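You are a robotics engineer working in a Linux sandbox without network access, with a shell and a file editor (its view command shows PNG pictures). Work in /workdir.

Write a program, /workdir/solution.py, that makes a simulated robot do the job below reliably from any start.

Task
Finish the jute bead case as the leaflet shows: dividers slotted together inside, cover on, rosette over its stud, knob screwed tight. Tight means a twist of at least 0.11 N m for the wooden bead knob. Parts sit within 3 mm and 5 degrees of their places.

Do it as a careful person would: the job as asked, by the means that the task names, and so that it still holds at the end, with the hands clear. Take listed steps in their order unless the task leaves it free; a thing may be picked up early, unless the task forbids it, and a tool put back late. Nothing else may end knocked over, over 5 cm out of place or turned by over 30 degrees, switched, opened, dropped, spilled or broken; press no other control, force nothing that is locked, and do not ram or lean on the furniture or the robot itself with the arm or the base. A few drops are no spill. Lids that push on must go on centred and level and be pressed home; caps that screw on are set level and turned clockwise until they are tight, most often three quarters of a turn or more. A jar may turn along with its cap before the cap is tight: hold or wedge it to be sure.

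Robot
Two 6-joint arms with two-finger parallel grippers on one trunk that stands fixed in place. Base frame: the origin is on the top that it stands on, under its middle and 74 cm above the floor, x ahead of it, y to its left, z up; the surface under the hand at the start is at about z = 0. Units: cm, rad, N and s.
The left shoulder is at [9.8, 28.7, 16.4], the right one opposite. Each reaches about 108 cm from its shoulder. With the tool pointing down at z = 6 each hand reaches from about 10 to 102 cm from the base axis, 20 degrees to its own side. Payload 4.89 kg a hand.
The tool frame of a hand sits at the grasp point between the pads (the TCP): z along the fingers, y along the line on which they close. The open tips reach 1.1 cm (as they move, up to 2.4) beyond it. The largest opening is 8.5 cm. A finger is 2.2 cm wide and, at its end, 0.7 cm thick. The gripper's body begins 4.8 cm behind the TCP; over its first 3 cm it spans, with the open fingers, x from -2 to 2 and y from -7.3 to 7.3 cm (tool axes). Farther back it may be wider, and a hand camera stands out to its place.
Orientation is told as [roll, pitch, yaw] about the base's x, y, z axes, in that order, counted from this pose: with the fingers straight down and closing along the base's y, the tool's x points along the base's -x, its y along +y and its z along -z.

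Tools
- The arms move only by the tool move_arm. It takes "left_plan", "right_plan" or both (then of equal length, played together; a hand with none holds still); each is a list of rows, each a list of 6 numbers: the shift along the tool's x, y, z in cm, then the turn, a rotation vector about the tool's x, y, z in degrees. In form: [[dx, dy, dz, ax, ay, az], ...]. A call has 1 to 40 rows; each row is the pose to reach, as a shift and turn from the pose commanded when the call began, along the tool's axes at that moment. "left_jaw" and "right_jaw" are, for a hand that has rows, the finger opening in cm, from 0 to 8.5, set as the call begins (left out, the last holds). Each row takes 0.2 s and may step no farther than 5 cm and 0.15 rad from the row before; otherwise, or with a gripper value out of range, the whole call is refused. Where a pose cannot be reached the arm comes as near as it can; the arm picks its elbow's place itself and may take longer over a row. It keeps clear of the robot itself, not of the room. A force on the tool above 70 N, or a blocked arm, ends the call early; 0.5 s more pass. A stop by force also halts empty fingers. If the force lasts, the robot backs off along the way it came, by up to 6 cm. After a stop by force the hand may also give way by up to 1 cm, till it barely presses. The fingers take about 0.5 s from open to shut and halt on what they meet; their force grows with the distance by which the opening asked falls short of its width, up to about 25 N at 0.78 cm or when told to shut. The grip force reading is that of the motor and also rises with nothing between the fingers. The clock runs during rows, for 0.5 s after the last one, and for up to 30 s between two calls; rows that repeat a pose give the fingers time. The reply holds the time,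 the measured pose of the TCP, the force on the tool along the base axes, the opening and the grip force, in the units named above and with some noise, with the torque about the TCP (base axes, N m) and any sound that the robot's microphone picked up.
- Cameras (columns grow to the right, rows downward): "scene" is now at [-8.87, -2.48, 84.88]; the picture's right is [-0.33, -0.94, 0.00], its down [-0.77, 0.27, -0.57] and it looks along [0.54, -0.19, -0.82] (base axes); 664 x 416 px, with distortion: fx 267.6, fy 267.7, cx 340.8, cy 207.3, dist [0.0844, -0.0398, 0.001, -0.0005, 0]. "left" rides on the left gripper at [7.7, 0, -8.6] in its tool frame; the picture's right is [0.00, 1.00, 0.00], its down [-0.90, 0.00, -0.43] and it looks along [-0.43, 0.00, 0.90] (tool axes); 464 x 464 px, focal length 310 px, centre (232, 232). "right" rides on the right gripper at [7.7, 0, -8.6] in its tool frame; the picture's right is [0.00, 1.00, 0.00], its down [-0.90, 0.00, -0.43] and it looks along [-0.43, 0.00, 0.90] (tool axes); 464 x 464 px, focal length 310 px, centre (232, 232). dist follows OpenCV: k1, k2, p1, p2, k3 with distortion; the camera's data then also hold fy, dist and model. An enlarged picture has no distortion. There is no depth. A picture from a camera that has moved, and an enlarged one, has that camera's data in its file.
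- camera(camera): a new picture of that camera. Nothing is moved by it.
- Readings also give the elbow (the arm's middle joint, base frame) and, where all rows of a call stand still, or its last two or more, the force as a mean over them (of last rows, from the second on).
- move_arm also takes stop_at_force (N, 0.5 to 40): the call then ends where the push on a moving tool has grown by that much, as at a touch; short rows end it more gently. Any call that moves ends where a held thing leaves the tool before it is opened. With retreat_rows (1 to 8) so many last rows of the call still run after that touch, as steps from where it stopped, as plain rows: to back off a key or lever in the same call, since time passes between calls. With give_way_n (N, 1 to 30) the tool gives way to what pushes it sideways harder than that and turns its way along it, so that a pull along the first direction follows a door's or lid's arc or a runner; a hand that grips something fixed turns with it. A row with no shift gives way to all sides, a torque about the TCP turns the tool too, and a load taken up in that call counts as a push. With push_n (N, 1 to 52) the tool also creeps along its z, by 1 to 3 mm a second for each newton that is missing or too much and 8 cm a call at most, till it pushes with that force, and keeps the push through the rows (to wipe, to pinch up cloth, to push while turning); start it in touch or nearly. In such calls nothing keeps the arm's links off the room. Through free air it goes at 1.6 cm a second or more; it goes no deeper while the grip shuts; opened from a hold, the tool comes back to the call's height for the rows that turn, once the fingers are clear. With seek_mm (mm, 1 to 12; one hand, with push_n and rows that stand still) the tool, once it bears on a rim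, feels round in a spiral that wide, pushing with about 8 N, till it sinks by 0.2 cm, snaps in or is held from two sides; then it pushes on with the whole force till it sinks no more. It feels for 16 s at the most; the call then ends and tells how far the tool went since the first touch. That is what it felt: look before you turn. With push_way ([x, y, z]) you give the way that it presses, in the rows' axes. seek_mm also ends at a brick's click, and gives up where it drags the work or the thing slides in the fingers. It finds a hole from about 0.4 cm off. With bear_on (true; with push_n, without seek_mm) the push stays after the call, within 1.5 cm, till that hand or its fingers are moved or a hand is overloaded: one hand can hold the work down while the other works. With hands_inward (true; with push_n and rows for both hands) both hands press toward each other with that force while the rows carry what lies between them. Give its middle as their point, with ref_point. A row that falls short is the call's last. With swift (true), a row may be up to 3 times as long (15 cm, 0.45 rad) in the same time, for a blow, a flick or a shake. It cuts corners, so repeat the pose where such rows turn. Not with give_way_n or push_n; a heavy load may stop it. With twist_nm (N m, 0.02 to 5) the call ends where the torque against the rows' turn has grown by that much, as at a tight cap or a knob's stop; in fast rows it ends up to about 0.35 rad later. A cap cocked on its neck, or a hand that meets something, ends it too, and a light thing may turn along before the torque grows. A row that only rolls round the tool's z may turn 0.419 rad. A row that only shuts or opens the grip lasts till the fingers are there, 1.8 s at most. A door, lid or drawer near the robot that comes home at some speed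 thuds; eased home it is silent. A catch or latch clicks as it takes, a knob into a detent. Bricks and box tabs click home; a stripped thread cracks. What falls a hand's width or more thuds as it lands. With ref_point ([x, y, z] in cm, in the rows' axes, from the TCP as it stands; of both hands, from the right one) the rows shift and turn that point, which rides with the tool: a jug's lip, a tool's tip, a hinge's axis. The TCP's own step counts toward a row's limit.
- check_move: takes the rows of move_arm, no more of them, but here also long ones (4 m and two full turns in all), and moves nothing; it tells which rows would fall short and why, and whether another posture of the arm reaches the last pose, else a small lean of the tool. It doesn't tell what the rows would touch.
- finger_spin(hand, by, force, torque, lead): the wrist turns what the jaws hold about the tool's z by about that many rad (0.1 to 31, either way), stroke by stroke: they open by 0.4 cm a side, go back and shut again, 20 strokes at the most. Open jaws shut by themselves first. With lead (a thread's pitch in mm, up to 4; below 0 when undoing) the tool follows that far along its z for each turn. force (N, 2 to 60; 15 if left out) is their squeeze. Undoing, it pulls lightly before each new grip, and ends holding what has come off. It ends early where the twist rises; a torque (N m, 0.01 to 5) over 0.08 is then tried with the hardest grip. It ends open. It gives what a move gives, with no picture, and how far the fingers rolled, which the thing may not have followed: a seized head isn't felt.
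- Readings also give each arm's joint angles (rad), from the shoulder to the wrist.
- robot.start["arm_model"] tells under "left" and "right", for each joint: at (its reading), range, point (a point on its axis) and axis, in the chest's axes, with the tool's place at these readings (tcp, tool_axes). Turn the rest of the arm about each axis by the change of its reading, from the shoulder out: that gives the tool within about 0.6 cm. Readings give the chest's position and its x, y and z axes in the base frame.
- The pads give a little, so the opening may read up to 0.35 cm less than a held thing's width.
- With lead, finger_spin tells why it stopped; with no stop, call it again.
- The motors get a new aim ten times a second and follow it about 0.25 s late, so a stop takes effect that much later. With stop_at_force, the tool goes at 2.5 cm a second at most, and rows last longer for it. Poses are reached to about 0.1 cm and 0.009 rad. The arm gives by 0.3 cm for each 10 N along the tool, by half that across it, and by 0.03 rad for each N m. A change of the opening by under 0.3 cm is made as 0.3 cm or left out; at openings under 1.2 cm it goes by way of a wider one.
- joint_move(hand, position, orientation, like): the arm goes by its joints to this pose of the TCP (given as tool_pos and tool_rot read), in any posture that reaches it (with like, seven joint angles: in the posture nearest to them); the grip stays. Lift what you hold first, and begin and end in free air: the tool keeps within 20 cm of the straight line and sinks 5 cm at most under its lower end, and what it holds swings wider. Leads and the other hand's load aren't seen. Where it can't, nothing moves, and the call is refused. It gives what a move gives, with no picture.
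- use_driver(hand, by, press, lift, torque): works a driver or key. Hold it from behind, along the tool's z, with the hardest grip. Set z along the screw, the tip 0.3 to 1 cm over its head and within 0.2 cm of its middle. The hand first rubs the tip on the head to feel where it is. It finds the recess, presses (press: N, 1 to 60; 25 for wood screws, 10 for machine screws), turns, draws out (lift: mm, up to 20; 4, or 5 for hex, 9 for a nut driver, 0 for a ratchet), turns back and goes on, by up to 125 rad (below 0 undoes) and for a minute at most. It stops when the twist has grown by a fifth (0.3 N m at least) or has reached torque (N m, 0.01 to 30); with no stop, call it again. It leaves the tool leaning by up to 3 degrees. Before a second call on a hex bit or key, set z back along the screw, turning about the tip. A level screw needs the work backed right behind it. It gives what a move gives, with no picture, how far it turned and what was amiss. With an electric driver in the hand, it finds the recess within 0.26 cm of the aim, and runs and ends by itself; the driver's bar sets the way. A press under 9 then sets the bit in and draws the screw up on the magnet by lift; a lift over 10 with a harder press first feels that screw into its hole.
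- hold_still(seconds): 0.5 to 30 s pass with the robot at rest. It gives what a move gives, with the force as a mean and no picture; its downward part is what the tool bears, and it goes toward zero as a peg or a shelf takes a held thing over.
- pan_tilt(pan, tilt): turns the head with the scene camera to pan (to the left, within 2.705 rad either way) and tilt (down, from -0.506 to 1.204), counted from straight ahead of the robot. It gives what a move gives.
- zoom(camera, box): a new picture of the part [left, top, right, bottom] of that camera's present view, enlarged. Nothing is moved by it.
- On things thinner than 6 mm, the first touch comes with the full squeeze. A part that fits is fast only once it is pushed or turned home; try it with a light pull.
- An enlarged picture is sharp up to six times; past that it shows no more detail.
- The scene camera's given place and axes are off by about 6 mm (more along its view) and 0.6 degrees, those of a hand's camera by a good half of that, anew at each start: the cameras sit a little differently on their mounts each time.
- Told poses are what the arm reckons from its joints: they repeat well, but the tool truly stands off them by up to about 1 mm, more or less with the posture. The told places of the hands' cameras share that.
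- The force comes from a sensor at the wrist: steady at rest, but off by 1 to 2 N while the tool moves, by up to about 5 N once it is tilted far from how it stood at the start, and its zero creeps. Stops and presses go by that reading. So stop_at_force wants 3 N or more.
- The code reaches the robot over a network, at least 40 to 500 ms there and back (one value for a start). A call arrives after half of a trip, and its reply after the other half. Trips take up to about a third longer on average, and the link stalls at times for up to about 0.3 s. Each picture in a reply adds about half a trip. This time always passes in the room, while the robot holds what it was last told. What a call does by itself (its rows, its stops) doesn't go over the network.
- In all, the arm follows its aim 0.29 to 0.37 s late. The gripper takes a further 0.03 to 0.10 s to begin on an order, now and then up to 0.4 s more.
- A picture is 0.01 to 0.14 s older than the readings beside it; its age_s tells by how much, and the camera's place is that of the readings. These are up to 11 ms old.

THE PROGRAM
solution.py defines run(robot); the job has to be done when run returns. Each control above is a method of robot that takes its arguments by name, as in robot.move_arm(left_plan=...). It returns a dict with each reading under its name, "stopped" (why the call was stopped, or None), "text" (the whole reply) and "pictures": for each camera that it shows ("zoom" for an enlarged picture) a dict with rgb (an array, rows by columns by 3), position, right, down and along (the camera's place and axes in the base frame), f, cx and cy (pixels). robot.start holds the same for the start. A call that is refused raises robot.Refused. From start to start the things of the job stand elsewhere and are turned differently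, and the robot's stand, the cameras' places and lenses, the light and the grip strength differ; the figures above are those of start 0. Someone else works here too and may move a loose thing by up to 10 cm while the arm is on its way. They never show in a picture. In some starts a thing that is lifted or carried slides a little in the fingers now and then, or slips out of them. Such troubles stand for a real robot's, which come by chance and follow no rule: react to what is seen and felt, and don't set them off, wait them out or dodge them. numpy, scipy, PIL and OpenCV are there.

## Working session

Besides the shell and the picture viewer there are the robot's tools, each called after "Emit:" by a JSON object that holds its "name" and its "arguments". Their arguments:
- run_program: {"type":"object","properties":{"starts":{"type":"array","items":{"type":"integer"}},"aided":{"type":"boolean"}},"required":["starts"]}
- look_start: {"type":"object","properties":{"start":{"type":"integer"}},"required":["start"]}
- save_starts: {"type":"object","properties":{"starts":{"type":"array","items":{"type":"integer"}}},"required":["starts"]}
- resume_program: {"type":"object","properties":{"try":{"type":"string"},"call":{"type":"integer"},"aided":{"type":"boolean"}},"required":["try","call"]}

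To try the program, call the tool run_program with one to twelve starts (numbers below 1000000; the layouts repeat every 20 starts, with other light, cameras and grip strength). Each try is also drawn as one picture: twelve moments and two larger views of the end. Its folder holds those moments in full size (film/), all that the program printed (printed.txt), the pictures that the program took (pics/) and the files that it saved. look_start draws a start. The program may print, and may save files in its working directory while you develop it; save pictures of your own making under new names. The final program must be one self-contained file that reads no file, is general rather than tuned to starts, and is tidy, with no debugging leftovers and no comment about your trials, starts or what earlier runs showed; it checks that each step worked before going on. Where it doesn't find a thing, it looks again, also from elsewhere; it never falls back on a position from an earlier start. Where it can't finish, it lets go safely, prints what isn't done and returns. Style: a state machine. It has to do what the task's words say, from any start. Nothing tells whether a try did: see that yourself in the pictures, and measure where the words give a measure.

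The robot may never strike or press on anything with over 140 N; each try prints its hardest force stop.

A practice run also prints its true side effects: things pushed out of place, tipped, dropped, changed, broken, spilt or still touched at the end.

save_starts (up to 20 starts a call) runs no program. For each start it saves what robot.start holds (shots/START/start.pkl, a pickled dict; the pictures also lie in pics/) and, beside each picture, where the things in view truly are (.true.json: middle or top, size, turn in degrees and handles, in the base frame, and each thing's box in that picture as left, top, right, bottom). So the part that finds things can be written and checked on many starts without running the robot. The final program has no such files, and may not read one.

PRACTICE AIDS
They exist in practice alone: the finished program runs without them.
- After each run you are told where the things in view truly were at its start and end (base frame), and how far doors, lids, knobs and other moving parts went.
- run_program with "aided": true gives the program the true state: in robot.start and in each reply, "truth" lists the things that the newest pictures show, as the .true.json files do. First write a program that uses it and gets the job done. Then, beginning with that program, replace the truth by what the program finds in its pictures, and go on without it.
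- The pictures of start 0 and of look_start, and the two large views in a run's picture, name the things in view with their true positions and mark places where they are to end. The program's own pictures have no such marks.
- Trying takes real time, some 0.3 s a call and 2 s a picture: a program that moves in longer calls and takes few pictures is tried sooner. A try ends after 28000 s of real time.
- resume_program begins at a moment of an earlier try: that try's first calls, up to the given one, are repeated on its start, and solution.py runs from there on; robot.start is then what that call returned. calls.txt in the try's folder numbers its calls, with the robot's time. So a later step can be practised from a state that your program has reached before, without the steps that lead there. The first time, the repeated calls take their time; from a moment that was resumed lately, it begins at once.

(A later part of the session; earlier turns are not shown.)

```bash
cd /workdir && cat dev/src/30* dev/src/40* dev/src/50*
```

```text
# ------------------------------------------------------------------- the kit and its board
# The board's frame lies on the table under the middle of the case, with x toward the racks.

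BOARD_TOP, FLOOR, RIM = 0.9, 1.4, 6.1
BOSS_TOP, STUD_TOP = 1.8, 3.9  # over the plane in which the cover rests on the rim
RACKS = (13.5, 19.0, 24.5, 30.0, 35.5)
NO_BOXES = np.zeros((0, 4, 4))


def fingertip(opening):
    """How far the fingertips reach beyond the TCP at this opening."""
    return 1.1 + 0.95 * (np.sqrt(5.715 ** 2 - (np.asarray(opening) / 2 - 0.5) ** 2) - 4.31)


def gripper_boxes(opening):
    """The hand in its tool frame. The last box is the camera."""
    half, tip = opening / 2, fingertip(opening)
    finger = [box((-1.1, 1.1), (half, half + 0.75), (tip - 3.8, tip)),
              box((-0.8, 0.8), (half + 0.75, half + 1.4), (tip - 3.8, tip - 0.6)),
              box((-1.5, 1.5), (half, half + 1.9), (tip - 4.4, tip - 3.7)),
              box((-1.9, 1.9), (half, half + 3.2), (tip - 6.0, tip - 4.3))]
    upper, lower = min(half + 4.4, 7.4), 6.2 + 0.28 * half
    return np.concatenate([finger, turn(Z, 180) @ finger, [
        box((-2, 2), (-upper, upper), (tip - 7.5, tip - 6.0)),
        box((-2, 2), (-lower, lower), (-10.6, tip - 7.5)),
        box((-4, 4), (-4, 4), (-29, -10.6)),
        box((-5.4, -2), (-2, 2), (-12.5, -8.8)),
        box((4, 9.5), (-1.6, 1.6), (-12.5, -8.1))]])


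def board_boxes():
    """The board with its racks, peg and jig, and the case with its guides."""
    low, high = BOARD_TOP, 2.7
    boxes = [box((-39, 39), (-11, 11), (0, low)), box((-34.8, -34.2), (3.7, 4.3), (low, high)),
             box((-8.2, 8.2), (-5.7, 5.7), (low, FLOOR))]
    for s in (1, -1):
        boxes += [box((7.5 * s, 8.2 * s), (-5.7, 5.7), (low, RIM)),
                  box((-8.2, 8.2), (5 * s, 5.7 * s), (low, RIM)),
                  box((8.3 * s, 9.3 * s), (-6.8, 6.8), (low, high)),
                  box((-9.3, 9.3), (5.8 * s, 6.8 * s), (low, high))]
        boxes += [box((7 * s, 7.5 * s), (y - 0.2, y + 0.2), (FLOOR, 5))
                  for y in (-2.1, -1.3, 1.3, 2.1)]
        boxes += [box((x + 0.18 * s, x + 0.88 * s), (-half, half), (low, 1.9))
                  for x, half in zip(RACKS, (5, 5, 3.5, 3.5, 3.5))]
    return np.array(boxes)


def divider_shape(length, slots, slotted_side, colour):
    """A divider along x with z up. slotted_side is 1 for slots from above, -1 from below."""
    half, edge = length / 2, 1.9 * slotted_side
    stops = [-half + 0.3, *(x + d for x in slots for d in (-0.45, 0.45)), half - 0.3]
    rows, skin = [], []
    for face in (Y, -Y):
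        for z in (-0.6 * edge, 0.5 * edge):
            ends = (np.array([x, 0, z]) + 0.15 * face for x in (0.4 - half, half - 0.4))
            skin.append(line(*ends, face, face, 1.0))

        def add(a, b, side, spacing=0.6):
            ends = (np.array([x, 0, z]) + 0.15 * face for x, z in (a, b))
            rows.append(line(*ends, face, side, spacing))

        add((-half + 0.2, -edge), (half - 0.2, -edge), -slotted_side * Z)
        for a, b in zip(stops[::2], stops[1::2]):
            add((a, edge), (b, edge), slotted_side * Z)
        for end in (1, -1):
            add((end * half, -1.7), (end * half, 1.7), end * X, 0.4)
        for x, d in itertools.product(slots, (-0.16, 0.16)):
            add((x + d, 0.05 * edge), (x + d, 0.8 * edge), face, 0.4)
    skin = np.vstack(skin)
    return Shape(np.vstack(rows), box((-half, half), (-0.15, 0.15), (-1.9, 1.9))[None],
                 clarity=0.7, sides=((shift(z=1.9), length), (shift(z=-1.9), length)),
                 colour=colour, skin=skin[np.abs(skin[:, :1] - slots).min(1) > 0.35])


def stud_edges(length, spacing):
    profile = [(0.3, STUD_TOP - length), (0.3, STUD_TOP - 0.15), (0.2, STUD_TOP), (0, STUD_TOP)]
    return np.vstack([lathe(profile, spacing, 20), ring(0.2, STUD_TOP, count=20)])


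TAN, PURPLE, PINK, RUST = (28, 85, 0.06), (-55, 22, 0.15), (-5, 19, 0.35), (14, 33, 0.33)
DOWN = (0, -1)
CASE = Shape(np.vstack([rectangle(16.4, 11.4, RIM, 0.7), rectangle(15, 10, RIM, 0.3)]), NO_BOXES)
STUD = Shape(stud_edges(1.1, 0.1), NO_BOXES, shading=0.5)
COVER = Shape(
    np.vstack([tinted(piping(16.12, 11.12, 0.52, 0.18), bright=1, red=-0.5, yellow=-0.7),
               rectangle(16.34, 11.34, 0.07, 0.7, DOWN, (0.8, 0.6), True),
               ring(1.97, BOSS_TOP, count=24), stud_edges(2.0, 0.3)[::2]]),
    np.array([box((-8.2, 8.2), (-5.7, 5.7), (0, 0.65)), box((-7.4, 7.4), (-4.9, 4.9), (-0.7, 0)),
              box((-2, 2), (-2, 2), (0.65, BOSS_TOP)),
              box((-0.3, 0.3), (-0.3, 0.3), (BOSS_TOP, STUD_TOP))]),
    shading=0.7, roughness=0.07, clarity=0.54,
    sides=((shift(0, 5.6, 0.5), 16.4), (shift(8.1, 0, 0.5) @ turn(Z, 90), 11.4)))
ROSETTE = Shape(
    np.vstack([tinted(lathe([(0, -0.45), (2.3, -0.45), (2.39, -0.33), (2.39, 0), (2.28, 0.13),
                             (0, 0.13)], 0.2, 48), red=1),
               tinted(ring(0.82, 0.28), red=-1, yellow=1),
               tinted(ring(0.39, 0.36, count=20), red=0.3, yellow=-1),
               ring(0.35, -0.45, DOWN, DOWN, count=20)]),
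    turn(Z, [0, 45, 90, 135]) @ box((-2.4, 2.4), (-1, 1), (-0.45, 0.45)),
    shading=0.25, roughness=0.05, clarity=0.52, colour=PINK,
    skin=np.vstack([ring(1.3, 0.3, count=8), ring(1.95, 0.2, count=12),
                    ring(0.62, -0.45, DOWN, count=12), ring(1.9, -0.45, DOWN, count=12)]))
KNOB = Shape(
    np.vstack([lathe([(0, -1), (0.86, -1), (1.19, -0.56), (1.19, 0.56), (0.86, 1), (0, 1)], 0.15),
               ring(0.33, 1, count=24), ring(0.33, -1, DOWN, DOWN, count=24)]),
    box((-1.2, 1.2), (-1.2, 1.2), (-1, 1))[None], shading=0.5, clarity=0.68, colour=RUST,
    skin=np.vstack([ring(0.65, 1, count=10), ring(0.65, -1, DOWN, count=10),
                    ring(1.19, 0.3, (1, 0), count=14), ring(1.19, -0.3, (1, 0), count=14)]))
# The leaflet stands on the origin and leans back along x.
LEAN = turn(Y, 27)
SHEET = carry(LEAN, np.array([(0, 21, 29.7), (0, 21, 0), (0, -21, 0), (0, -21, 29.7)]))
LEAFLET = Shape(np.vstack([line(a, b, -X, -X, 1.5) for a, b in zip(SHEET, SHEET[1:])]),
                np.array([LEAN @ box((-0.3, 8), (-21.5, 21.5), (0, 30)),
                          box((6, 20), (-21.5, 21.5), (0, 10))]))


@dataclass
class Grasp:
    tool: np.ndarray  # in the part's frame
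    width: float
    opening: float
    closed: float  # the opening asked for to hold the part
    cost: float
    feel: float  # how much deeper the fingers go, unless they touch something


def pinch(point, approach, closing, width, depth, cost, aside=0.0, room=1.5, feel=0.0):
    """The grasp that has this point on the pads: depth from their ends, aside from their middle."""
    across = np.cross(closing, approach)
    position = np.asarray(point, float) + approach * (depth - fingertip(width)) + across * aside
    return Grasp(frame(position, np.stack([across, closing, approach], 1)), width, width + room,
                 max(width - 1, 0), cost, feel)


def divider_grasps(length):
    """By the faces from any edge, or across the width where it lies flat."""
    half, grasps = length / 2, []
    for closing, side in itertools.product((1, -1), (1, -1)):
        stations = sorted({0, 1.9, 3.4, half - 1.4})
        for x, way, lean in itertools.product(stations, (1, -1), (0, 12, -12, 25, -25, 45, -45)):
            if x or way > 0:
                approach = turn(Y, lean)[:3, 2] * -side
                grasps.append(pinch((x * way, 0, 1.9 * side), approach, Y * closing, 0.3,
                                    1.6 - abs(lean) / 100, x + abs(lean) / 8))
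        for lean, z in ((0, 0), (30, 0.8), (-30, -0.8), (55, 1.4), (-55, -1.4)):
            approach = turn(Y, -lean * side)[:3, 0] * -side
            grasps.append(pinch((half * side, 0, z), approach, Y * closing, 0.3, 1.8, 6))
        stations = (half - 0.7, half - 1.4, half - 2.4, 2.0, 0.0)
        for x, way, lean, depth in itertools.product(stations, (1, -1), (0, 20, -20), (0.08, 0.7)):
            if x or way > 0:
                approach = turn(Z, lean)[:3, 1] * side
                low = 1.1 * np.sin(np.radians(abs(lean)))
                grasps.append(pinch((x * way, 0, 0), approach, Z * closing, 3.8, depth - low / 3,
                                    8 - 3 * depth + abs(lean) / 4, 0.7 * np.sign(lean) * closing,
                                    room=1.0, feel=0.35))
    return grasps


def round_grasps(width, height, holds, upturned=False):
    """Across a round body at this height; holds lists (lean, depth, aside, cost)."""
    grasps = []
    for yaw, (lean, depth, aside, cost) in itertools.product(range(0, 360, 15), holds):
        for way in (1, -1) if lean else (1,):
            for over in (0, 180) if upturned else (0,):
                axes = (turn(Z, yaw) @ turn(Y, way * lean + over))[:3, :3]
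                grasps.append(pinch(Z * height, -axes[:, 2], axes[:, 1], width, depth, cost,
                                    way * aside, room=1.7))
    return grasps


@dataclass(eq=False)
class Kind:
    name: str
    shape: Shape
    grasps: list
    symmetries: np.ndarray
    hover: float  # how high over its seat it is measured in the hand
    entry: float  # how high over its seat it starts to engage
    caught: float  # how high over its seat it may be let go
    push: float  # N
    thread: float = 0.0  # how far it is screwed down from its seat to its place

    def face(self, pose):
        """The normal of the part's broad side, which a camera should not see edge-on."""
        return None if self is BEAD else pose[:3, 1 if self in DIVIDERS else 2]

    def tilt(self, poses):
        """How many degrees the part is from lying the right way up."""
        upward = poses[..., 2, 1 if self in DIVIDERS else 2]
        return np.degrees(np.arccos(np.clip(upward if self in (LID, FLOWER) else abs(upward), -1, 1)))


HALF_TURN, ANY_TURN = turn(Z, [0, 180]), turn(Z, np.arange(0, 360, 15))
LONG = Kind("long divider", divider_shape(14.8, (-3.8, 0, 3.8), 1, TAN), divider_grasps(14.8),
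            HALF_TURN, hover=5.5, entry=3.6, caught=0.3, push=5)
SHORT = Kind("short divider", divider_shape(9.8, (-1.7, 1.7), -1, PURPLE), divider_grasps(9.8),
             HALF_TURN, hover=5.5, entry=3.8, caught=0.3, push=5)
LID = Kind("cover", COVER,
           round_grasps(4.0, 1.2, [(0, 0.35, 0, 0), (15, 0.25, 0.5, 3), (28, 0.15, 0.7, 6)]),
           HALF_TURN, hover=2.2, entry=0.9, caught=0.55, push=8)
FLOWER = Kind("rosette", ROSETTE,
              round_grasps(4.7, 0, [(0, 0.33, 0, 0), (12, 0.24, 0.5, 3), (24, 0.2, 0.65, 5),
                                    (36, 0.15, 0.7, 8), (50, 0.2, 0.8, 11), (62, 0.25, 0.82, 14)],
                           True),
              ANY_TURN, hover=3.4, entry=2.1, caught=1.0, push=4)
BEAD = Kind("knob", KNOB,
            round_grasps(2.4, 0, [(0, 0.65, 0, 0), (15, 0.6, 0, 2), (30, 0.55, 0.2, 3),
                                  (45, 0.5, 0.3, 4), (45, 0.5, -0.3, 4), (60, 0.5, -0.3, 6),
                                  (85, 0.6, 0, 9)], True),
            np.concatenate([ANY_TURN, turn(X, 180) @ ANY_TURN]),
            hover=1.9, entry=0.6, caught=0.3, push=4, thread=0.6)
DIVIDERS = (LONG, SHORT)
TWIST = 0.16  # N m, with a margin over the 0.11 that counts as tight


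@dataclass(eq=False)
class Part:
    kind: Kind
    place: np.ndarray  # in the frame of the board, or of the part that it goes on
    on: "Part" = None
    pose: np.ndarray = None  # None while it is held or lost
    near: np.ndarray = None  # where it was last known to be
    done: bool = False


def nearest_place(part, pose, place):
    """The place, turned as far toward the pose as the part's symmetry allows."""
    places = place @ part.kind.symmetries
    place = places[norm(difference(pose, places)[:, 3:], axis=1).argmin()]
    if part.on:
        return frame(place[:3, 3], rotation(swing(pose[:3, 2], place[:3, 2])) @ pose[:3, :3])
    return place


def kit():
    """The parts in the leaflet's order."""
    middle = FLOOR + 1.9
    parts = [Part(LONG, shift(0, y, middle)) for y in (-1.7, 1.7)]
    parts += [Part(SHORT, shift(x, 0, middle) @ turn(Z, 90)) for x in (-3.8, 0, 3.8)]
    cover = Part(LID, shift(z=RIM))
    return parts + [cover, Part(FLOWER, shift(z=BOSS_TOP + 0.45), cover),
                    Part(BEAD, shift(z=BOSS_TOP + 1.92), cover)]


# ------------------------------------------------------------------------------- one arm

class Setback(Exception):
    """A step has not worked."""


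class Dropped(Setback):
    """The hand no longer holds its part."""


TOOL_DOWN = np.diag([-1.0, 1.0, -1.0, 1.0])


def tool_pose(position, yaw=0.0, pitch=0.0):
    """With a positive pitch the fingers lean toward the hand's camera."""
    return frame(position) @ turn(Z, yaw) @ turn(Y, pitch) @ TOOL_DOWN


def lean_of(tools):
    return degrees_between(tools[..., :3, 2], -Z)


def straight(start, goal, stride=4.0):
    """Poses along the straight line, in steps that the arm accepts."""
    step = difference(start, goal)
    count = int(max(norm(step[:3]) / stride, norm(step[3:]) / 0.13)) + 1
    return nudged(start, np.outer(np.arange(1, count + 1) / count, step))


class Arm:
    def __init__(self, robot, side):
        self.robot, self.side, start = robot, side, robot.start
        self.read(start)
        self.aim, self.jaw = self.tool, self.width
        self.part = self.grip = None  # what it holds, and that part's pose in the tool frame
        self.grasp, self.least_width = None, 0.0
        picture = Shot(start["pictures"][side])
        self.lens = inv(self.tool) @ picture.told
        self.mount, self.cast = np.eye(4), 0.0  # how the camera's place and colours are off
        self.f, self.centre, self.size = picture.f, picture.centre + 0.5, picture.size

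        model = start["arm_model"][side]
        chest = frame(start["chest position"], np.transpose(start["chest axes"]))
        self.base, shoulder, _, elbow, bend, swivel, flange, tcp = carry(
            chest, np.array(model["point"] + [model["tcp"]]))
        axes = np.array(model["axis"]) @ chest[:3, :3].T
        wrist = swivel + axes[5] * ((flange - swivel) @ axes[5])
        self.offsets = (np.array([shoulder, elbow, wrist]) - self.base) @ axes[1]
        self.upper, self.fore = (norm(np.cross(v, axes[1])) for v in (elbow - shoulder, bend - elbow))
        self.neck, self.hand = norm(wrist - swivel), norm(tcp - wrist)
        self.roll_limit = model["range"][6][1] - 0.12

    def read(self, reply):
        side = self.side
        axes = Rotation.from_euler("xyz", reply[side + "_tool_rot"]).as_matrix()
        self.tool = frame(reply[side + "_tool_pos"], axes) @ TOOL_DOWN
        self.width = float(np.clip(reply[side + "_gripper_width"], 0, 8.5))
        self.torque = np.array(reply[side + "_torque"])

    def posture(self, tools):
        """For each tool pose: the links' boxes, the last joint's angle, and if it is in reach."""
        forward = tools[:, :3, 2]
        wrist = tools[:, :3, 3] - self.hand * forward
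< truncated lines 309-354 >
...               leans])
        change = values[1] - values[0]
        length = norm([change[0], change[1] * values[:, 0].max(), change[2]])
        count = 3 * (int(max(length / 4, (abs(change[3]) + norm(change[4:])) / 0.135)) + 1)
        values = values[0] + np.outer(np.arange(1, count + 1) / count, change)
        radius, heading, height, yaw = values[:, :4].T
        return (shift(self.base[0] + radius * np.cos(heading),
                      self.base[1] + radius * np.sin(heading), height)
                @ frame(axes=rotation(values[:, 4:])) @ turn(Z, np.degrees(yaw)) @ TOOL_DOWN)

    def plan(self, poses):
        rows = to_step(inv(self.aim) @ poses)
        return {self.side + "_plan": np.hstack([rows[:, :3], np.degrees(rows[:, 3:])]).tolist()}

    def reaches(self, poses, onward=0.0):
        """Ask the robot if it can follow these poses, and then go onward along its fingers."""
        picked = poses[::-1][::max(2, len(poses) // 30 + 1)][::-1]
        picked = np.concatenate([picked, poses[-1] @ shift(z=np.arange(onward, 0, -0.7)[::-1])])
        try:
            return "every row is in reach" in self.robot.check_move(**self.plan(picked))["text"]
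        except self.robot.Refused:
            return False

    def took(self, reply, goal=None):
        """Note a reply, and tell if the tool got to the goal.

        Rows count from the commanded pose, which is not told. It is the goal where the tool
        got there, and about the measured pose where it did not.
        """
        self.read(reply)
        miss = np.full(6, np.inf) if goal is None else difference(goal, self.tool)
        arrived = norm(miss[:3]) < 0.4 and norm(miss[3:]) < 0.04 and not reply["stopped"]
        on_course = arrived and "commanded pose" not in reply["text"]
        self.aim = nudged(goal, miss / 2) if on_course else self.tool
        if self.part and (self.width < self.least_width or "left the tool" in reply["text"]):
            raise Dropped(f"the {self.part.kind.name} slipped out of the {self.side} hand")
        return arrived

    def follow(self, poses, jaw=None, **options):
        """Go through the poses and come to rest; tell if the tool got to the last one."""
        if jaw is not None:
            self.jaw = options[self.side + "_jaw"] = float(jaw)
        poses = np.concatenate([poses, poses[-1:]])
        turned = norm(difference(self.aim, poses)[:, 3:], axis=1).max()
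        for part in np.array_split(poses, (len(poses) - 1) // (40 if turned < 2.8 else 21) + 1):
            reply = self.robot.move_arm(**self.plan(part), **options)
            if not self.took(reply, part[-1]) or "commanded pose" in reply["text"]:
                return norm(self.tool[:3, 3] - poses[-1, :3, 3]) < 0.15
        return True

    def slide(self, goal, stride=4.0, **options):
        return self.follow(straight(self.aim, goal, stride), **options)

    def set_jaw(self, opening):
        self.follow(np.array([self.aim] * 3), opening)

    @property
    def load(self):
        """The pose of the part in the hand."""
        return self.tool @ self.grip

    def squeeze(self):
        """How the fingers press the part narrower, where it is one that gives."""
        soft = self.part.kind in (LID, FLOWER)
        scale = np.diag([1, self.width / self.grasp.width if soft else 1, 1, 1])
        return self.tool @ scale @ inv(self.tool)

    def take_up(self, part, pose, grasp):
        self.part, self.grip, self.grasp = part, inv(self.tool) @ pose, grasp
        self.least_width = (self.width + grasp.closed) / 2 - 0.05

    def let_go(self):
        """Open the hand just enough, and tell where its part was."""
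        pose, self.part = self.load, None
        self.set_jaw(self.grasp.opening)
        return pose

    def picture(self, point=None, radius=0.0):
        """The whole view, or an enlarged one of the sphere round the point."""
        if point is not None:
            local = carry(inv(self.tool @ self.lens @ self.mount), np.array([point]))[0]
            half = max(radius * self.f * norm(local) / max(local[2], 1) ** 2, self.size[0] / 11)
            if half < 0.45 * self.size[0]:
                middle = np.clip(self.centre + self.f * local[:2] / max(local[2], 1), half,
                                 self.size - half)
                corners = np.concatenate([middle - half, middle + half]).astype(int).tolist()
                return self.robot.zoom(camera=self.side, box=corners)["pictures"]["zoom"]
        return self.robot.camera(camera=self.side)["pictures"][self.side]


# --------------------------------------------------------- both arms among the known things

BOARD = board_boxes()
TABLE = box((-20, 70), (-85, 85), (-6, 0))
WALL = box((70, 90), (-100, 100), (-6, 100))
MAST = box((-12, 7), (-7, 7), (0, 100))
UNSEEN_BOARD = box((10, 70), (-85, 85), (0, 8))
UNSEEN_LEAFLET = np.array([box((42, 70), (-45, 45), (0, 14)), box((48, 70), (-45, 45), (0, 27))])
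LOW_THINGS = 6.8  # nothing on the board is higher, until the cover is on
MARGIN = 0.5


def lowest(boxes):
    return (boxes[..., 2, 3] - np.abs(boxes[..., 2, :3]).sum(-1)).min(-1)


class Cell:
    def __init__(self, robot):
        self.arms = [Arm(robot, "left"), Arm(robot, "right")]
        self.stands = np.array([shift(*arm.base[:2]) @ box((-7, 7), (-7, 7), (0, 23))
                                for arm in self.arms])
        self.board = self.leaflet = None
        self.parts = kit()
        self.cover = next(part for part in self.parts if part.kind is LID)

    def other(self, arm):
        return self.arms[arm is self.arms[0]]

    def nearest_first(self, point):
        return sorted(self.arms, key=lambda arm: norm(arm.base[:2] - point[:2]))

    def place_of(self, part):
        return (part.on.pose if part.on else self.board) @ part.place

    def things(self, without=(), leaflet=True):
        """The boxes of all that is known to lie or stand on the table."""
        boxes = [TABLE[None]]
        if self.board is not None:
            boxes.append(self.board @ BOARD)
        if leaflet and self.leaflet is not None:
            boxes.append(self.leaflet @ LEAFLET.boxes)
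        return np.concatenate(boxes + [part.pose @ part.kind.shape.boxes for part in self.parts
                                       if part.pose is not None and part not in without])

    def may_rest(self, part, poses, slack):
        """At which poses the part lies on something, in nothing, and not where another one is."""
        boxes = part.kind.shape.boxes
        others = [other for other in self.parts if other is not part and other.pose is not None]
        solid = self.things([each for each in self.parts if each.kind is not LID or not each.done])
        solid = solid[norm(solid[:, :3, :3], axis=1)[:, :2].max(1) > 0.31]  # but for stud and peg
        cores = poses[:, None] @ boxes @ np.diag([0.7, 0.7, 0.7, 1])
        good = clearance(cores, solid, 0) > -slack
        lowered = (shift(z=-0.3 - slack) @ poses[good])[:, None] @ boxes
        good[good] = clearance(lowered, self.things([part], leaflet=False), 0.1) < 0
        for other in others:
            if other.kind in DIVIDERS:
                local = inv(other.pose) @ poses
                within = np.abs(local[:, :3, 3]) < np.diag(other.kind.shape.boxes[0])[:3] + 0.5
                good &= ~(within.all(1) & (np.abs(local[:, 1, 1]) > 0.9))
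        return good

    def open_spots(self, near):
        """Places on the table or the board to put a part; the most open and nearest come first."""
        x, y = combos(range(16, 48, 4), range(-40, 41, 4))
        on_board = carry(inv(self.board), np.stack([x, y, 0 * x], 1))
        off_edge = (np.abs(on_board) - np.diag(BOARD[0])[:3])[:, :2].max(1)
        spots = shift(x, y, BOARD_TOP * (off_edge < 0))
        around = np.concatenate([self.things()[2:], self.stands, [MAST]])
        room = clearance(spots[:, None] @ box((-1, 1), (-1, 1), (0, 2)), around, 9)
        merit = np.minimum(room, np.abs(off_edge) + 3) - norm(spots[:, :3, 3] - near, axis=1) / 15
        return spots[np.argsort(-merit)]

    def gaps(self, arm, tools, hand=None, without=(), alone=False):
        """How much room the arm has at each tool pose; -inf where the pose is out of reach."""
        links, _, able = arm.posture(tools)
        gaps = np.full(len(tools), -np.inf)
        if not able.any():
            return gaps
        links, hand = links[able], tools[able, None] @ (arm.hand_boxes() if hand is None else hand)
        room = [self.things(without), [WALL, MAST]]
        room += [[UNSEEN_BOARD]] if self.board is None else []
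        room += [UNSEEN_LEAFLET] if self.leaflet is None else []
        found = [clearance(hand, np.concatenate(room + [self.stands])),
                 clearance(links[:, 1:], np.concatenate(room)), clearance(hand, links[:, :1]) + 0.5]
        if not alone:
            both = np.concatenate([links, hand], 1)
            found.append(clearance(both, self.other(arm).body(), 4) - 1)
        gaps[able] = np.min(found, 0)
        return gaps

    def route(self, arm, start, goal, hand):
        """A clear way to the goal: up as far as needed, across and down. None if there is none.

        Near its ends the way may be as tight as they are, except against the other arm.
        """
        ends = np.array([start, goal])
        near = norm(goal[:2, 3] - start[:2, 3]) < 4
        leaving = min(self.gaps(arm, ends[:1], hand)[0] - 0.1, MARGIN)
        arriving = min(self.gaps(arm, ends[1:], hand, alone=True)[0] - 0.1, MARGIN)
        bottoms = lowest(ends[:, None] @ hand)
        heights = np.maximum(bottoms.min(), [0] * int(near) + [LOW_THINGS, 11.5, 17, 24, 31])
        for height, long_way in itertools.product(np.unique(heights), (False, True)):
            up, over = shift(z=np.maximum(height - bottoms, 0)) @ ends
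            rise, across, fall = straight(start, up), arm.arc(up, over, long_way), straight(over, goal)
            if np.abs(np.diff(arm.posture(np.concatenate([rise, across, fall]))[1])).max() > 1:
                continue
            legs = ((fall, arriving), (rise, leaving),
                    (across, min(leaving, arriving) if near else MARGIN))
            if all(self.gaps(arm, poses, hand).min() > least for poses, least in legs):
                return np.concatenate([rise, rise[-1:], across[2::3], [over], fall])
        return None

    def travel(self, arm, goals, opening=None, onward=0.0):
        """Go to the first of the goals to which there is a way, and tell which one that was.

        From there the hand has to be able to go onward by so much along its fingers.
        """
        hand = arm.hand_boxes() if opening is None else np.concatenate(
            [arm.hand_boxes(opening), arm.hand_boxes()])
        in_the_way = [each for each in (arm, self.other(arm)) if not each.part]
        for first_park in [None] + in_the_way:
            if first_park and not self.park(first_park):
                continue
            for index, goal in enumerate(goals):
                poses = self.route(arm, arm.aim, goal, hand)
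                if poses is not None and arm.reaches(poses, onward):
                    if not arm.follow(poses, opening):
                        raise Setback(f"the {arm.side} arm was stopped on its way")
                    return index
        return None

    def park(self, arm):
        """Draw the arm back to its own side, if need be sideways first; tell if it has moved."""
        home, hand = tool_pose((36, 0.85 * arm.base[1], 33)), arm.hand_boxes()
        if norm(difference(arm.tool, home)) < 1:
            return False
        tight = min(self.gaps(arm, arm.aim[None])[0] - 0.1, MARGIN)
        ways = [0 * Y, np.sign(arm.base[1]) * Y, -arm.aim[:3, 2], -X, X]
        for distance, way in itertools.product((8, 16), ways):
            escape = straight(arm.aim, frame(distance * way) @ arm.aim, 2)
            if self.gaps(arm, escape).min() > tight:
                onward = self.route(arm, escape[-1], home, hand)
                if onward is not None and arm.reaches(np.concatenate([escape, onward])):
                    return arm.follow(np.concatenate([escape, onward]))
        return False

    def shoot(self, arm, point=None, radius=0.0, without=()):
        screens = np.concatenate([arm.body(False)[:-1], self.other(arm).body(False)])
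        shot = Shot(arm.picture(point, radius), arm.mount, arm.cast, screens)
        return shot.expect(self.things(without))

    def viewpoints(self, arm, point, distance):
        """Tool poses that have the point in view; the present one is the first if it does."""
        yaw, pitch, u, v = combos(range(-165, 181, 15), range(-45, 46, 15), (-0.3, 0, 0.3),
                                  (-0.35, -0.1))
        tools = tool_pose((0, 0, 0), yaw, pitch)
        cameras = tools @ arm.lens
        rays = unit(np.einsum("nij,nj->ni", cameras[:, :3, :3], np.stack([u, v, u * 0 + 1], 1)))
        tools[:, :3, 3] = point - distance * rays - cameras[:, :3, 3]
        x, y, z = carry(inv(arm.aim @ arm.lens), np.array([point]))[0]
        if 0.8 < z / distance < 1.2 and abs(x) < 0.4 * z and -0.45 * z < y < 0.03 * z:
            tools = np.concatenate([[arm.aim], tools])
        return tools

    def look(self, arm, points, radius, distance, unlike=(), apart=30, without=(), face=None):
        """Take a picture of the points along a clear line of sight that differs from those of
        the other eyes. None if the arm finds no such place."""
        middle = np.mean(points, 0)
        tools = self.viewpoints(arm, middle, distance)
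        eyes = (tools @ arm.lens)[:, :3, 3]
        rays = unit(middle - eyes)
        step = difference(arm.aim, tools)
        costs = norm(step[:, :3], axis=1) / 12 + norm(step[:, 3:], axis=1) + lean_of(tools) / 50
        costs += np.maximum(degrees_between(rays, -Z) - 55, 0) / 2
        if face is not None:
            costs += 20 * np.maximum(0.5 - np.abs(rays @ face), 0)
        for eye in unlike:
            costs += np.maximum(apart - degrees_between(rays, middle - eye), 0) / 2
        hidden = np.zeros((len(eyes), len(points)), bool)
        for solid in np.concatenate([self.things(without), self.other(arm).body(False)]):
            hidden |= ray_depth(eyes[:, None], points - eyes[:, None], solid) < 0.97
        order = np.argsort(costs + 12 * hidden.mean(1))
        other = self.other(arm)
        leeway_of_other = np.concatenate(shift(z=[-6, 3] if other.part else [0])[:, None] @ other.body())
        for batch in np.array_split(order, 8):
            goals = tools[batch[self.gaps(arm, tools[batch]) > 1.5]]
            goals = goals[clearance(goals[:, None] @ arm.hand_boxes(), leeway_of_other, 4) > 3]
            if not len(goals):
                continue
            if np.allclose(goals[0], arm.aim) or self.travel(arm, goals[:24:4]) is not None:
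                return self.shoot(arm, middle, radius, without)
        return None
```

```bash
cd /workdir && sed -n 55,118p dev/src/40*; cat dev/src/60*
```

```text
        side = self.side
        axes = Rotation.from_euler("xyz", reply[side + "_tool_rot"]).as_matrix()
        self.tool = frame(reply[side + "_tool_pos"], axes) @ TOOL_DOWN
        self.width = float(np.clip(reply[side + "_gripper_width"], 0, 8.5))
        self.torque = np.array(reply[side + "_torque"])

    def posture(self, tools):
        """For each tool pose: the links' boxes, the last joint's angle, and if it is in reach."""
        forward = tools[:, :3, 2]
        wrist = tools[:, :3, 3] - self.hand * forward
        x, y, _ = (wrist - self.base).T
        radius = np.hypot(x, y)
        heading = np.arctan2(y, x) - np.arcsin(np.clip(self.offsets[2] / radius, -1, 1))
        ahead, aside, _ = rotation(np.outer(heading, Z)).transpose(2, 0, 1)
        neck = np.cross(forward, aside)
        swivel = wrist - self.neck * unit(neck)
        out, up = np.sum((swivel - self.base) * ahead, 1), swivel[:, 2] - self.base[2]
        span = np.hypot(out, up)
        rise = np.arctan2(up, out) + np.arccos(np.clip(
            (span ** 2 + self.upper ** 2 - self.fore ** 2) / (2 * span * self.upper), -1, 1))
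        elbow = self.base + self.upper * (ahead * np.cos(rise)[:, None] + np.outer(np.sin(rise), Z))
        upper, fore = self.offsets[0] * aside, self.offsets[1] * aside
        bend = swivel - self.offsets[2] * aside + fore
        links = np.stack([beam(self.base + upper, elbow + upper, 6), beam(elbow + fore, bend, 4.6),
                          beam(bend, swivel, 4), beam(swivel, wrist, 4)], 1)
        roll = np.arctan2(np.sum(tools[:, :3, 1] * neck, 1), -np.sum(tools[:, :3, 0] * neck, 1))
        able = ((radius > abs(self.offsets[2]) + 3) & (norm(neck, axis=1) > 0.3) & (span > 14)
                & (span < self.upper + self.fore - 2) & (np.abs(roll) < self.roll_limit))
        return links, roll, able

    def strain(self, tools):
        """A cost for poses that turn the wrist far, or the camera away from the robot."""
        return np.abs(self.posture(tools)[1]) + degrees_between(tools[:, :3, 0], -X) / 200

    def hand_boxes(self, opening=None, loaded=True):
        boxes = gripper_boxes(self.width if opening is None else opening)
        if loaded and self.part:
            return np.concatenate([self.grip @ self.part.kind.shape.boxes, boxes])
        return boxes

    def body(self, loaded=True):
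        """The boxes of the arm as it stands; the camera comes last."""
        return np.concatenate([self.posture(self.tool[None])[0][0],
                               self.tool @ self.hand_boxes(loaded=loaded)])

    def arc(self, start, goal, long_way=False):
        """Poses that swing round the arm's base, three to each step that the arm accepts."""
        ends = np.array([start, goal])
        leans = swing(-Z, ends[:, :3, 2])
        level = rotation(-leans) @ ends[:, :3, :3]
        yaws = np.unwrap(np.arctan2(-level[:, 1, 0], -level[:, 0, 0]))
        if long_way:
            yaws[1] -= np.copysign(2 * np.pi, yaws[1] - yaws[0])
        x, y, _ = (ends[:, :3, 3] - self.base).T
        values = np.column_stack([np.hypot(x, y), np.unwrap(np.arctan2(y, x)), ends[:, 2, 3], yaws,
                                  leans])
        change = values[1] - values[0]
        length = norm([change[0], change[1] * values[:, 0].max(), change[2]])
        count = 3 * (int(max(length / 4, (abs(change[3]) + norm(change[4:])) / 0.135)) + 1)
        values = values[0] + np.outer(np.arange(1, count + 1) / count, change)
        radius, heading, height, yaw = values[:, :4].T
        return (shift(self.base[0] + radius * np.cos(heading),
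                      self.base[1] + radius * np.sin(heading), height)
                @ frame(axes=rotation(values[:, 4:])) @ turn(Z, np.degrees(yaw)) @ TOOL_DOWN)

# --------------------------------------------------------------------- looking for things

def level_poses(xs, ys, z, yaws):
    x, y, yaw = combos(xs, ys, yaws)
    return shift(x, y, z) @ turn(Z, yaw)


def varied(poses, radius, grain):
    """The indices of the poses that differ from all earlier ones by about the grain."""
    keys = np.hstack([poses[:, :3, 3], radius / 2 * poses[:, :3, 2]]) / grain
    return np.sort(np.unique(np.rint(keys), axis=0, return_index=True)[1])


def most_likely(shape, shots, seeds, blur, count=400):
    """The seeds that a quick look with a few of the shape's edges favours."""
    return seeds[np.argsort(-scores(shape.thinned(50), shots, seeds, blur))[:count]]


def variants(shape, poses):
    """Poses that are easily mistaken for these: close by, turned over, or slid along."""
    flipped = np.concatenate([poses, poses @ turn(X, 180)])
    found = [scatter(poses, leeway(0.2, 5), 100), flipped]
    if shape.sides:
        found.append((flipped[:, None] @ shift(np.arange(-7, 7, 0.25))).reshape(-1, 4, 4))
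    return np.concatenate(found)


def resting_fits(cell, part, shots, seeds):
    """The distinct fits of a part that lies among the known things; the best comes first."""
    shape = part.kind.shape
    seeds = most_likely(shape, shots, seeds[cell.may_rest(part, seeds, 0.5)], 0.25, 3000)
    seeds = seeds[varied(seeds, shape.radius, 0.4)[:600]]
    fits = best_fits(shape, shots, seeds, leeway(0.6, 15), 0.25, 60)
    for polish in (True, False):
        poses = np.reshape([fit.pose for fit in fits], (-1, 4, 4))
        possible = cell.may_rest(part, poses, 0.3)
        fits, poses = list(itertools.compress(fits, possible)), poses[possible]
        fits = [fits[index] for index in varied(poses, shape.radius, 1.5)[:6]]
        if polish:
            for fit in list(fits):
                fits += best_fits(shape, shots, variants(shape, fit.pose[None]), leeway(0.4, 10),
                                  0.1, 8)
            fits.sort(key=lambda fit: -fit.score)
    return fits


def register(shot, shape, pose):
    """Correct the camera's pose by a thing whose pose is known, if enough of it shows."""
    fit = fit_near(shape, [shot], pose, leeway(0.15, 0.1), 200)
    if fit.seen and fit.expected[0] > 20:
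        shot.camera = pose @ inv(fit.pose) @ shot.camera
    return shot


def best_level(shape, shots, seeds, blur):
    """The best fits of a thing that stands level, from a grid of seeds."""
    play = leeway((2 * blur, 2 * blur, 0.05), (0.1, 0.1, 4))
    return best_fits(shape, shots, most_likely(shape, shots, seeds, blur), play, blur)


def calibrate(shots, board):
    """The camera's true place on its mount, and the board's pose, from views of the case."""
    mount = np.eye(4)
    for play in (leeway(0.8, (1, 1, 2)), leeway(0.1, 0.3)):
        for shot in shots:
            shot.camera = shot.told @ mount
        fits = [(shot, fit_near(CASE, [shot], board, play)) for shot in shots]
        views = [(shot.told, inv(shot.camera) @ fit.pose, np.linalg.cholesky(fit.information).T)
                 for shot, fit in fits if fit.support > 0.75 and fit.expected[0] > 50]
        if len(views) < 3:
            raise Setback("the case was not seen well enough to calibrate a camera")
        guess = frame((*board[:2, 3], 0), board[:3, :3])
        spread = np.array([0.5] * 3 + [0.008] * 3 + [2, 2, 0.03, 0.001, 0.001, 0.1])

        def misfit(x):
            mount, board = from_step(x[:6]), nudged(guess, x[6:])
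            return np.concatenate([root @ difference(told @ mount @ seen, board)
                                   for told, seen, root in views] + [x / spread])

        x = least_squares(misfit, np.zeros(12)).x
        mount, board = from_step(x[:6]), nudged(guess, x[6:])
    return mount, board


def colour_cast(shots, board):
    """How far a camera's colours are off, going by the grey board beside the case."""
    points = carry(board, rectangle(26, 18, BOARD_TOP, 0)[:, :3])
    pixels = [(shot, shot.project(points[shot.sees(points)])[0].astype(int)) for shot in shots]
    greys = np.vstack([shot.colours[at[:, 1], at[:, 0]] for shot, at in pixels])
    return np.median(greys, 0) * (0, 1, 1)


def red_spots(shot, shape, count=4):
    """Where lines of sight to things of this size and reddish colour meet the surface behind."""
    height, width = shot.depth.shape
    radius = shape.boxes[0, 0, 0]
    redness = cv2.GaussianBlur(shot.colours[..., 1] - 0.3 * shot.unlike(shape.colour), (0, 0), 2)
    u, v = 2 * np.float32(np.meshgrid(np.arange(width), np.arange(height)))
    size = np.float32(radius * shot.f / shot.depth)

    def around(scale):
        return np.sort([cv2.remap(redness, u + size * float(scale * np.cos(a)),
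                                  v + size * float(scale * np.sin(a)), cv2.INTER_LINEAR,
                                  borderMode=cv2.BORDER_REPLICATE)
                        for a in np.arange(10) * np.pi / 5], 0)

    contrast = cv2.GaussianBlur(around(0.6)[2:].mean(0) - around(1.6)[-3], (0, 0), 1.5)
    points = shot.eye + shot.rays(np.dstack([u, v])) * shot.depth[..., None]
    contrast[(points[..., 2] > 11) | (shot.depth > 100)] = 0
    spots = []
    for _ in range(count):
        at = np.unravel_index(contrast.argmax(), contrast.shape)
        if contrast[at] > 0.06:
            spots.append(points[at])
        contrast[np.hypot(u - u[at], v - v[at]) < 2 * size[at]] = 0
    return spots


def round_poses(shape, shots):
    """Poses of a red round part at the spots in the shots, with its axis any way."""
    rng, seeds, radius = np.random.default_rng(0), [NO_BOXES], shape.boxes[0, 0, 0]
    for shot in shots:
        for point in red_spots(shot, shape):
            back = unit(shot.eye - point)
            centres = (point + np.outer(rng.uniform(0.2, 2.0, 900) / max(back[2], 0.5), back)
                       + rng.normal(size=(900, 3)) * 0.12 * radius)
            axes = unit(rng.normal(size=(900, 3)) * (1, 1, radius ** 2 / 1.4))
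            seeds.append(frame(centres, rotation(swing(Z, axes))))
    return np.concatenate(seeds)


def straight_edges(shots, shading):
    """The ends of straight edges in space, from the segments that pairs of shots share."""
    runs = [(shot.eye, shot.rays(shot.edge_map(shading).segments())) for shot in shots]
    found = [np.zeros((0, 2, 3))]
    for (eye, rays), (other_eye, other_rays) in itertools.combinations(runs, 2):
        i, j = np.indices((len(rays), len(other_rays))).reshape(2, -1)
        eyes, pairs = np.array([eye, other_eye]), np.stack([rays[i], other_rays[j]], 1)
        planes = unit(np.cross(pairs[:, ::-1, 0], pairs[:, ::-1, 1]))
        slant = np.einsum("nsek,nsk->nse", pairs, planes)
        depth = np.sum((eyes[::-1] - eyes) * planes, -1)[..., None] / (slant + 1e-12)
        ends = (eyes[:, None] + depth[..., None] * pairs).reshape(-1, 4, 3)
        along = np.cross(planes[:, 0], planes[:, 1])
        reach = np.einsum("nek,nk->ne", ends, unit(along))
        spans = np.sort(reach.reshape(-1, 2, 2))
        shared = spans[..., 1].min(1) - spans[..., 0].max(1)
        good = ((norm(along, axis=1) > 0.15) & (shared > 2) & (shared > 0.3 * np.ptp(reach, axis=1))
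                & (depth > 5).all((1, 2)) & (np.abs(ends[..., 2] - 6) < 6.6).all(1))
        outer = np.stack([reach.argmin(1), reach.argmax(1)], 1)
        found.append(np.take_along_axis(ends, outer[..., None], 1)[good])
    return np.concatenate(found)


def flat_poses(shape, shots, count=250):
    """Poses that lay a side of the shape along one of the straight edges that the shots show."""
    ends = straight_edges(shots, shape.shading)
    if not len(ends):
        return NO_BOXES
    lengths = norm(ends[:, 1] - ends[:, 0], axis=1)
    lines = frame(ends.mean(1), rotation(swing(X, unit(ends[:, 1] - ends[:, 0]))))
    rod = Shape(line(-1.5 * X, 1.5 * X, Z, -Z, 0.3), NO_BOXES, shape.shading)
    merit = scores(rod, shots, lines, 0.1) * lengths ** 0.3 * (lengths < 2.2 * shape.radius)
    best = np.argsort(-merit)[:count]
    seeds = []
    for (side, length), end in itertools.product(shape.sides, (-0.5, 0, 0.5)):
        placed = lines[best] @ shift(end * (length - lengths[best]))
        seeds.append(placed[:, None] @ turn(X, np.arange(0, 360, 9)) @ inv(side))
    return np.reshape(seeds, (-1, 4, 4))
```

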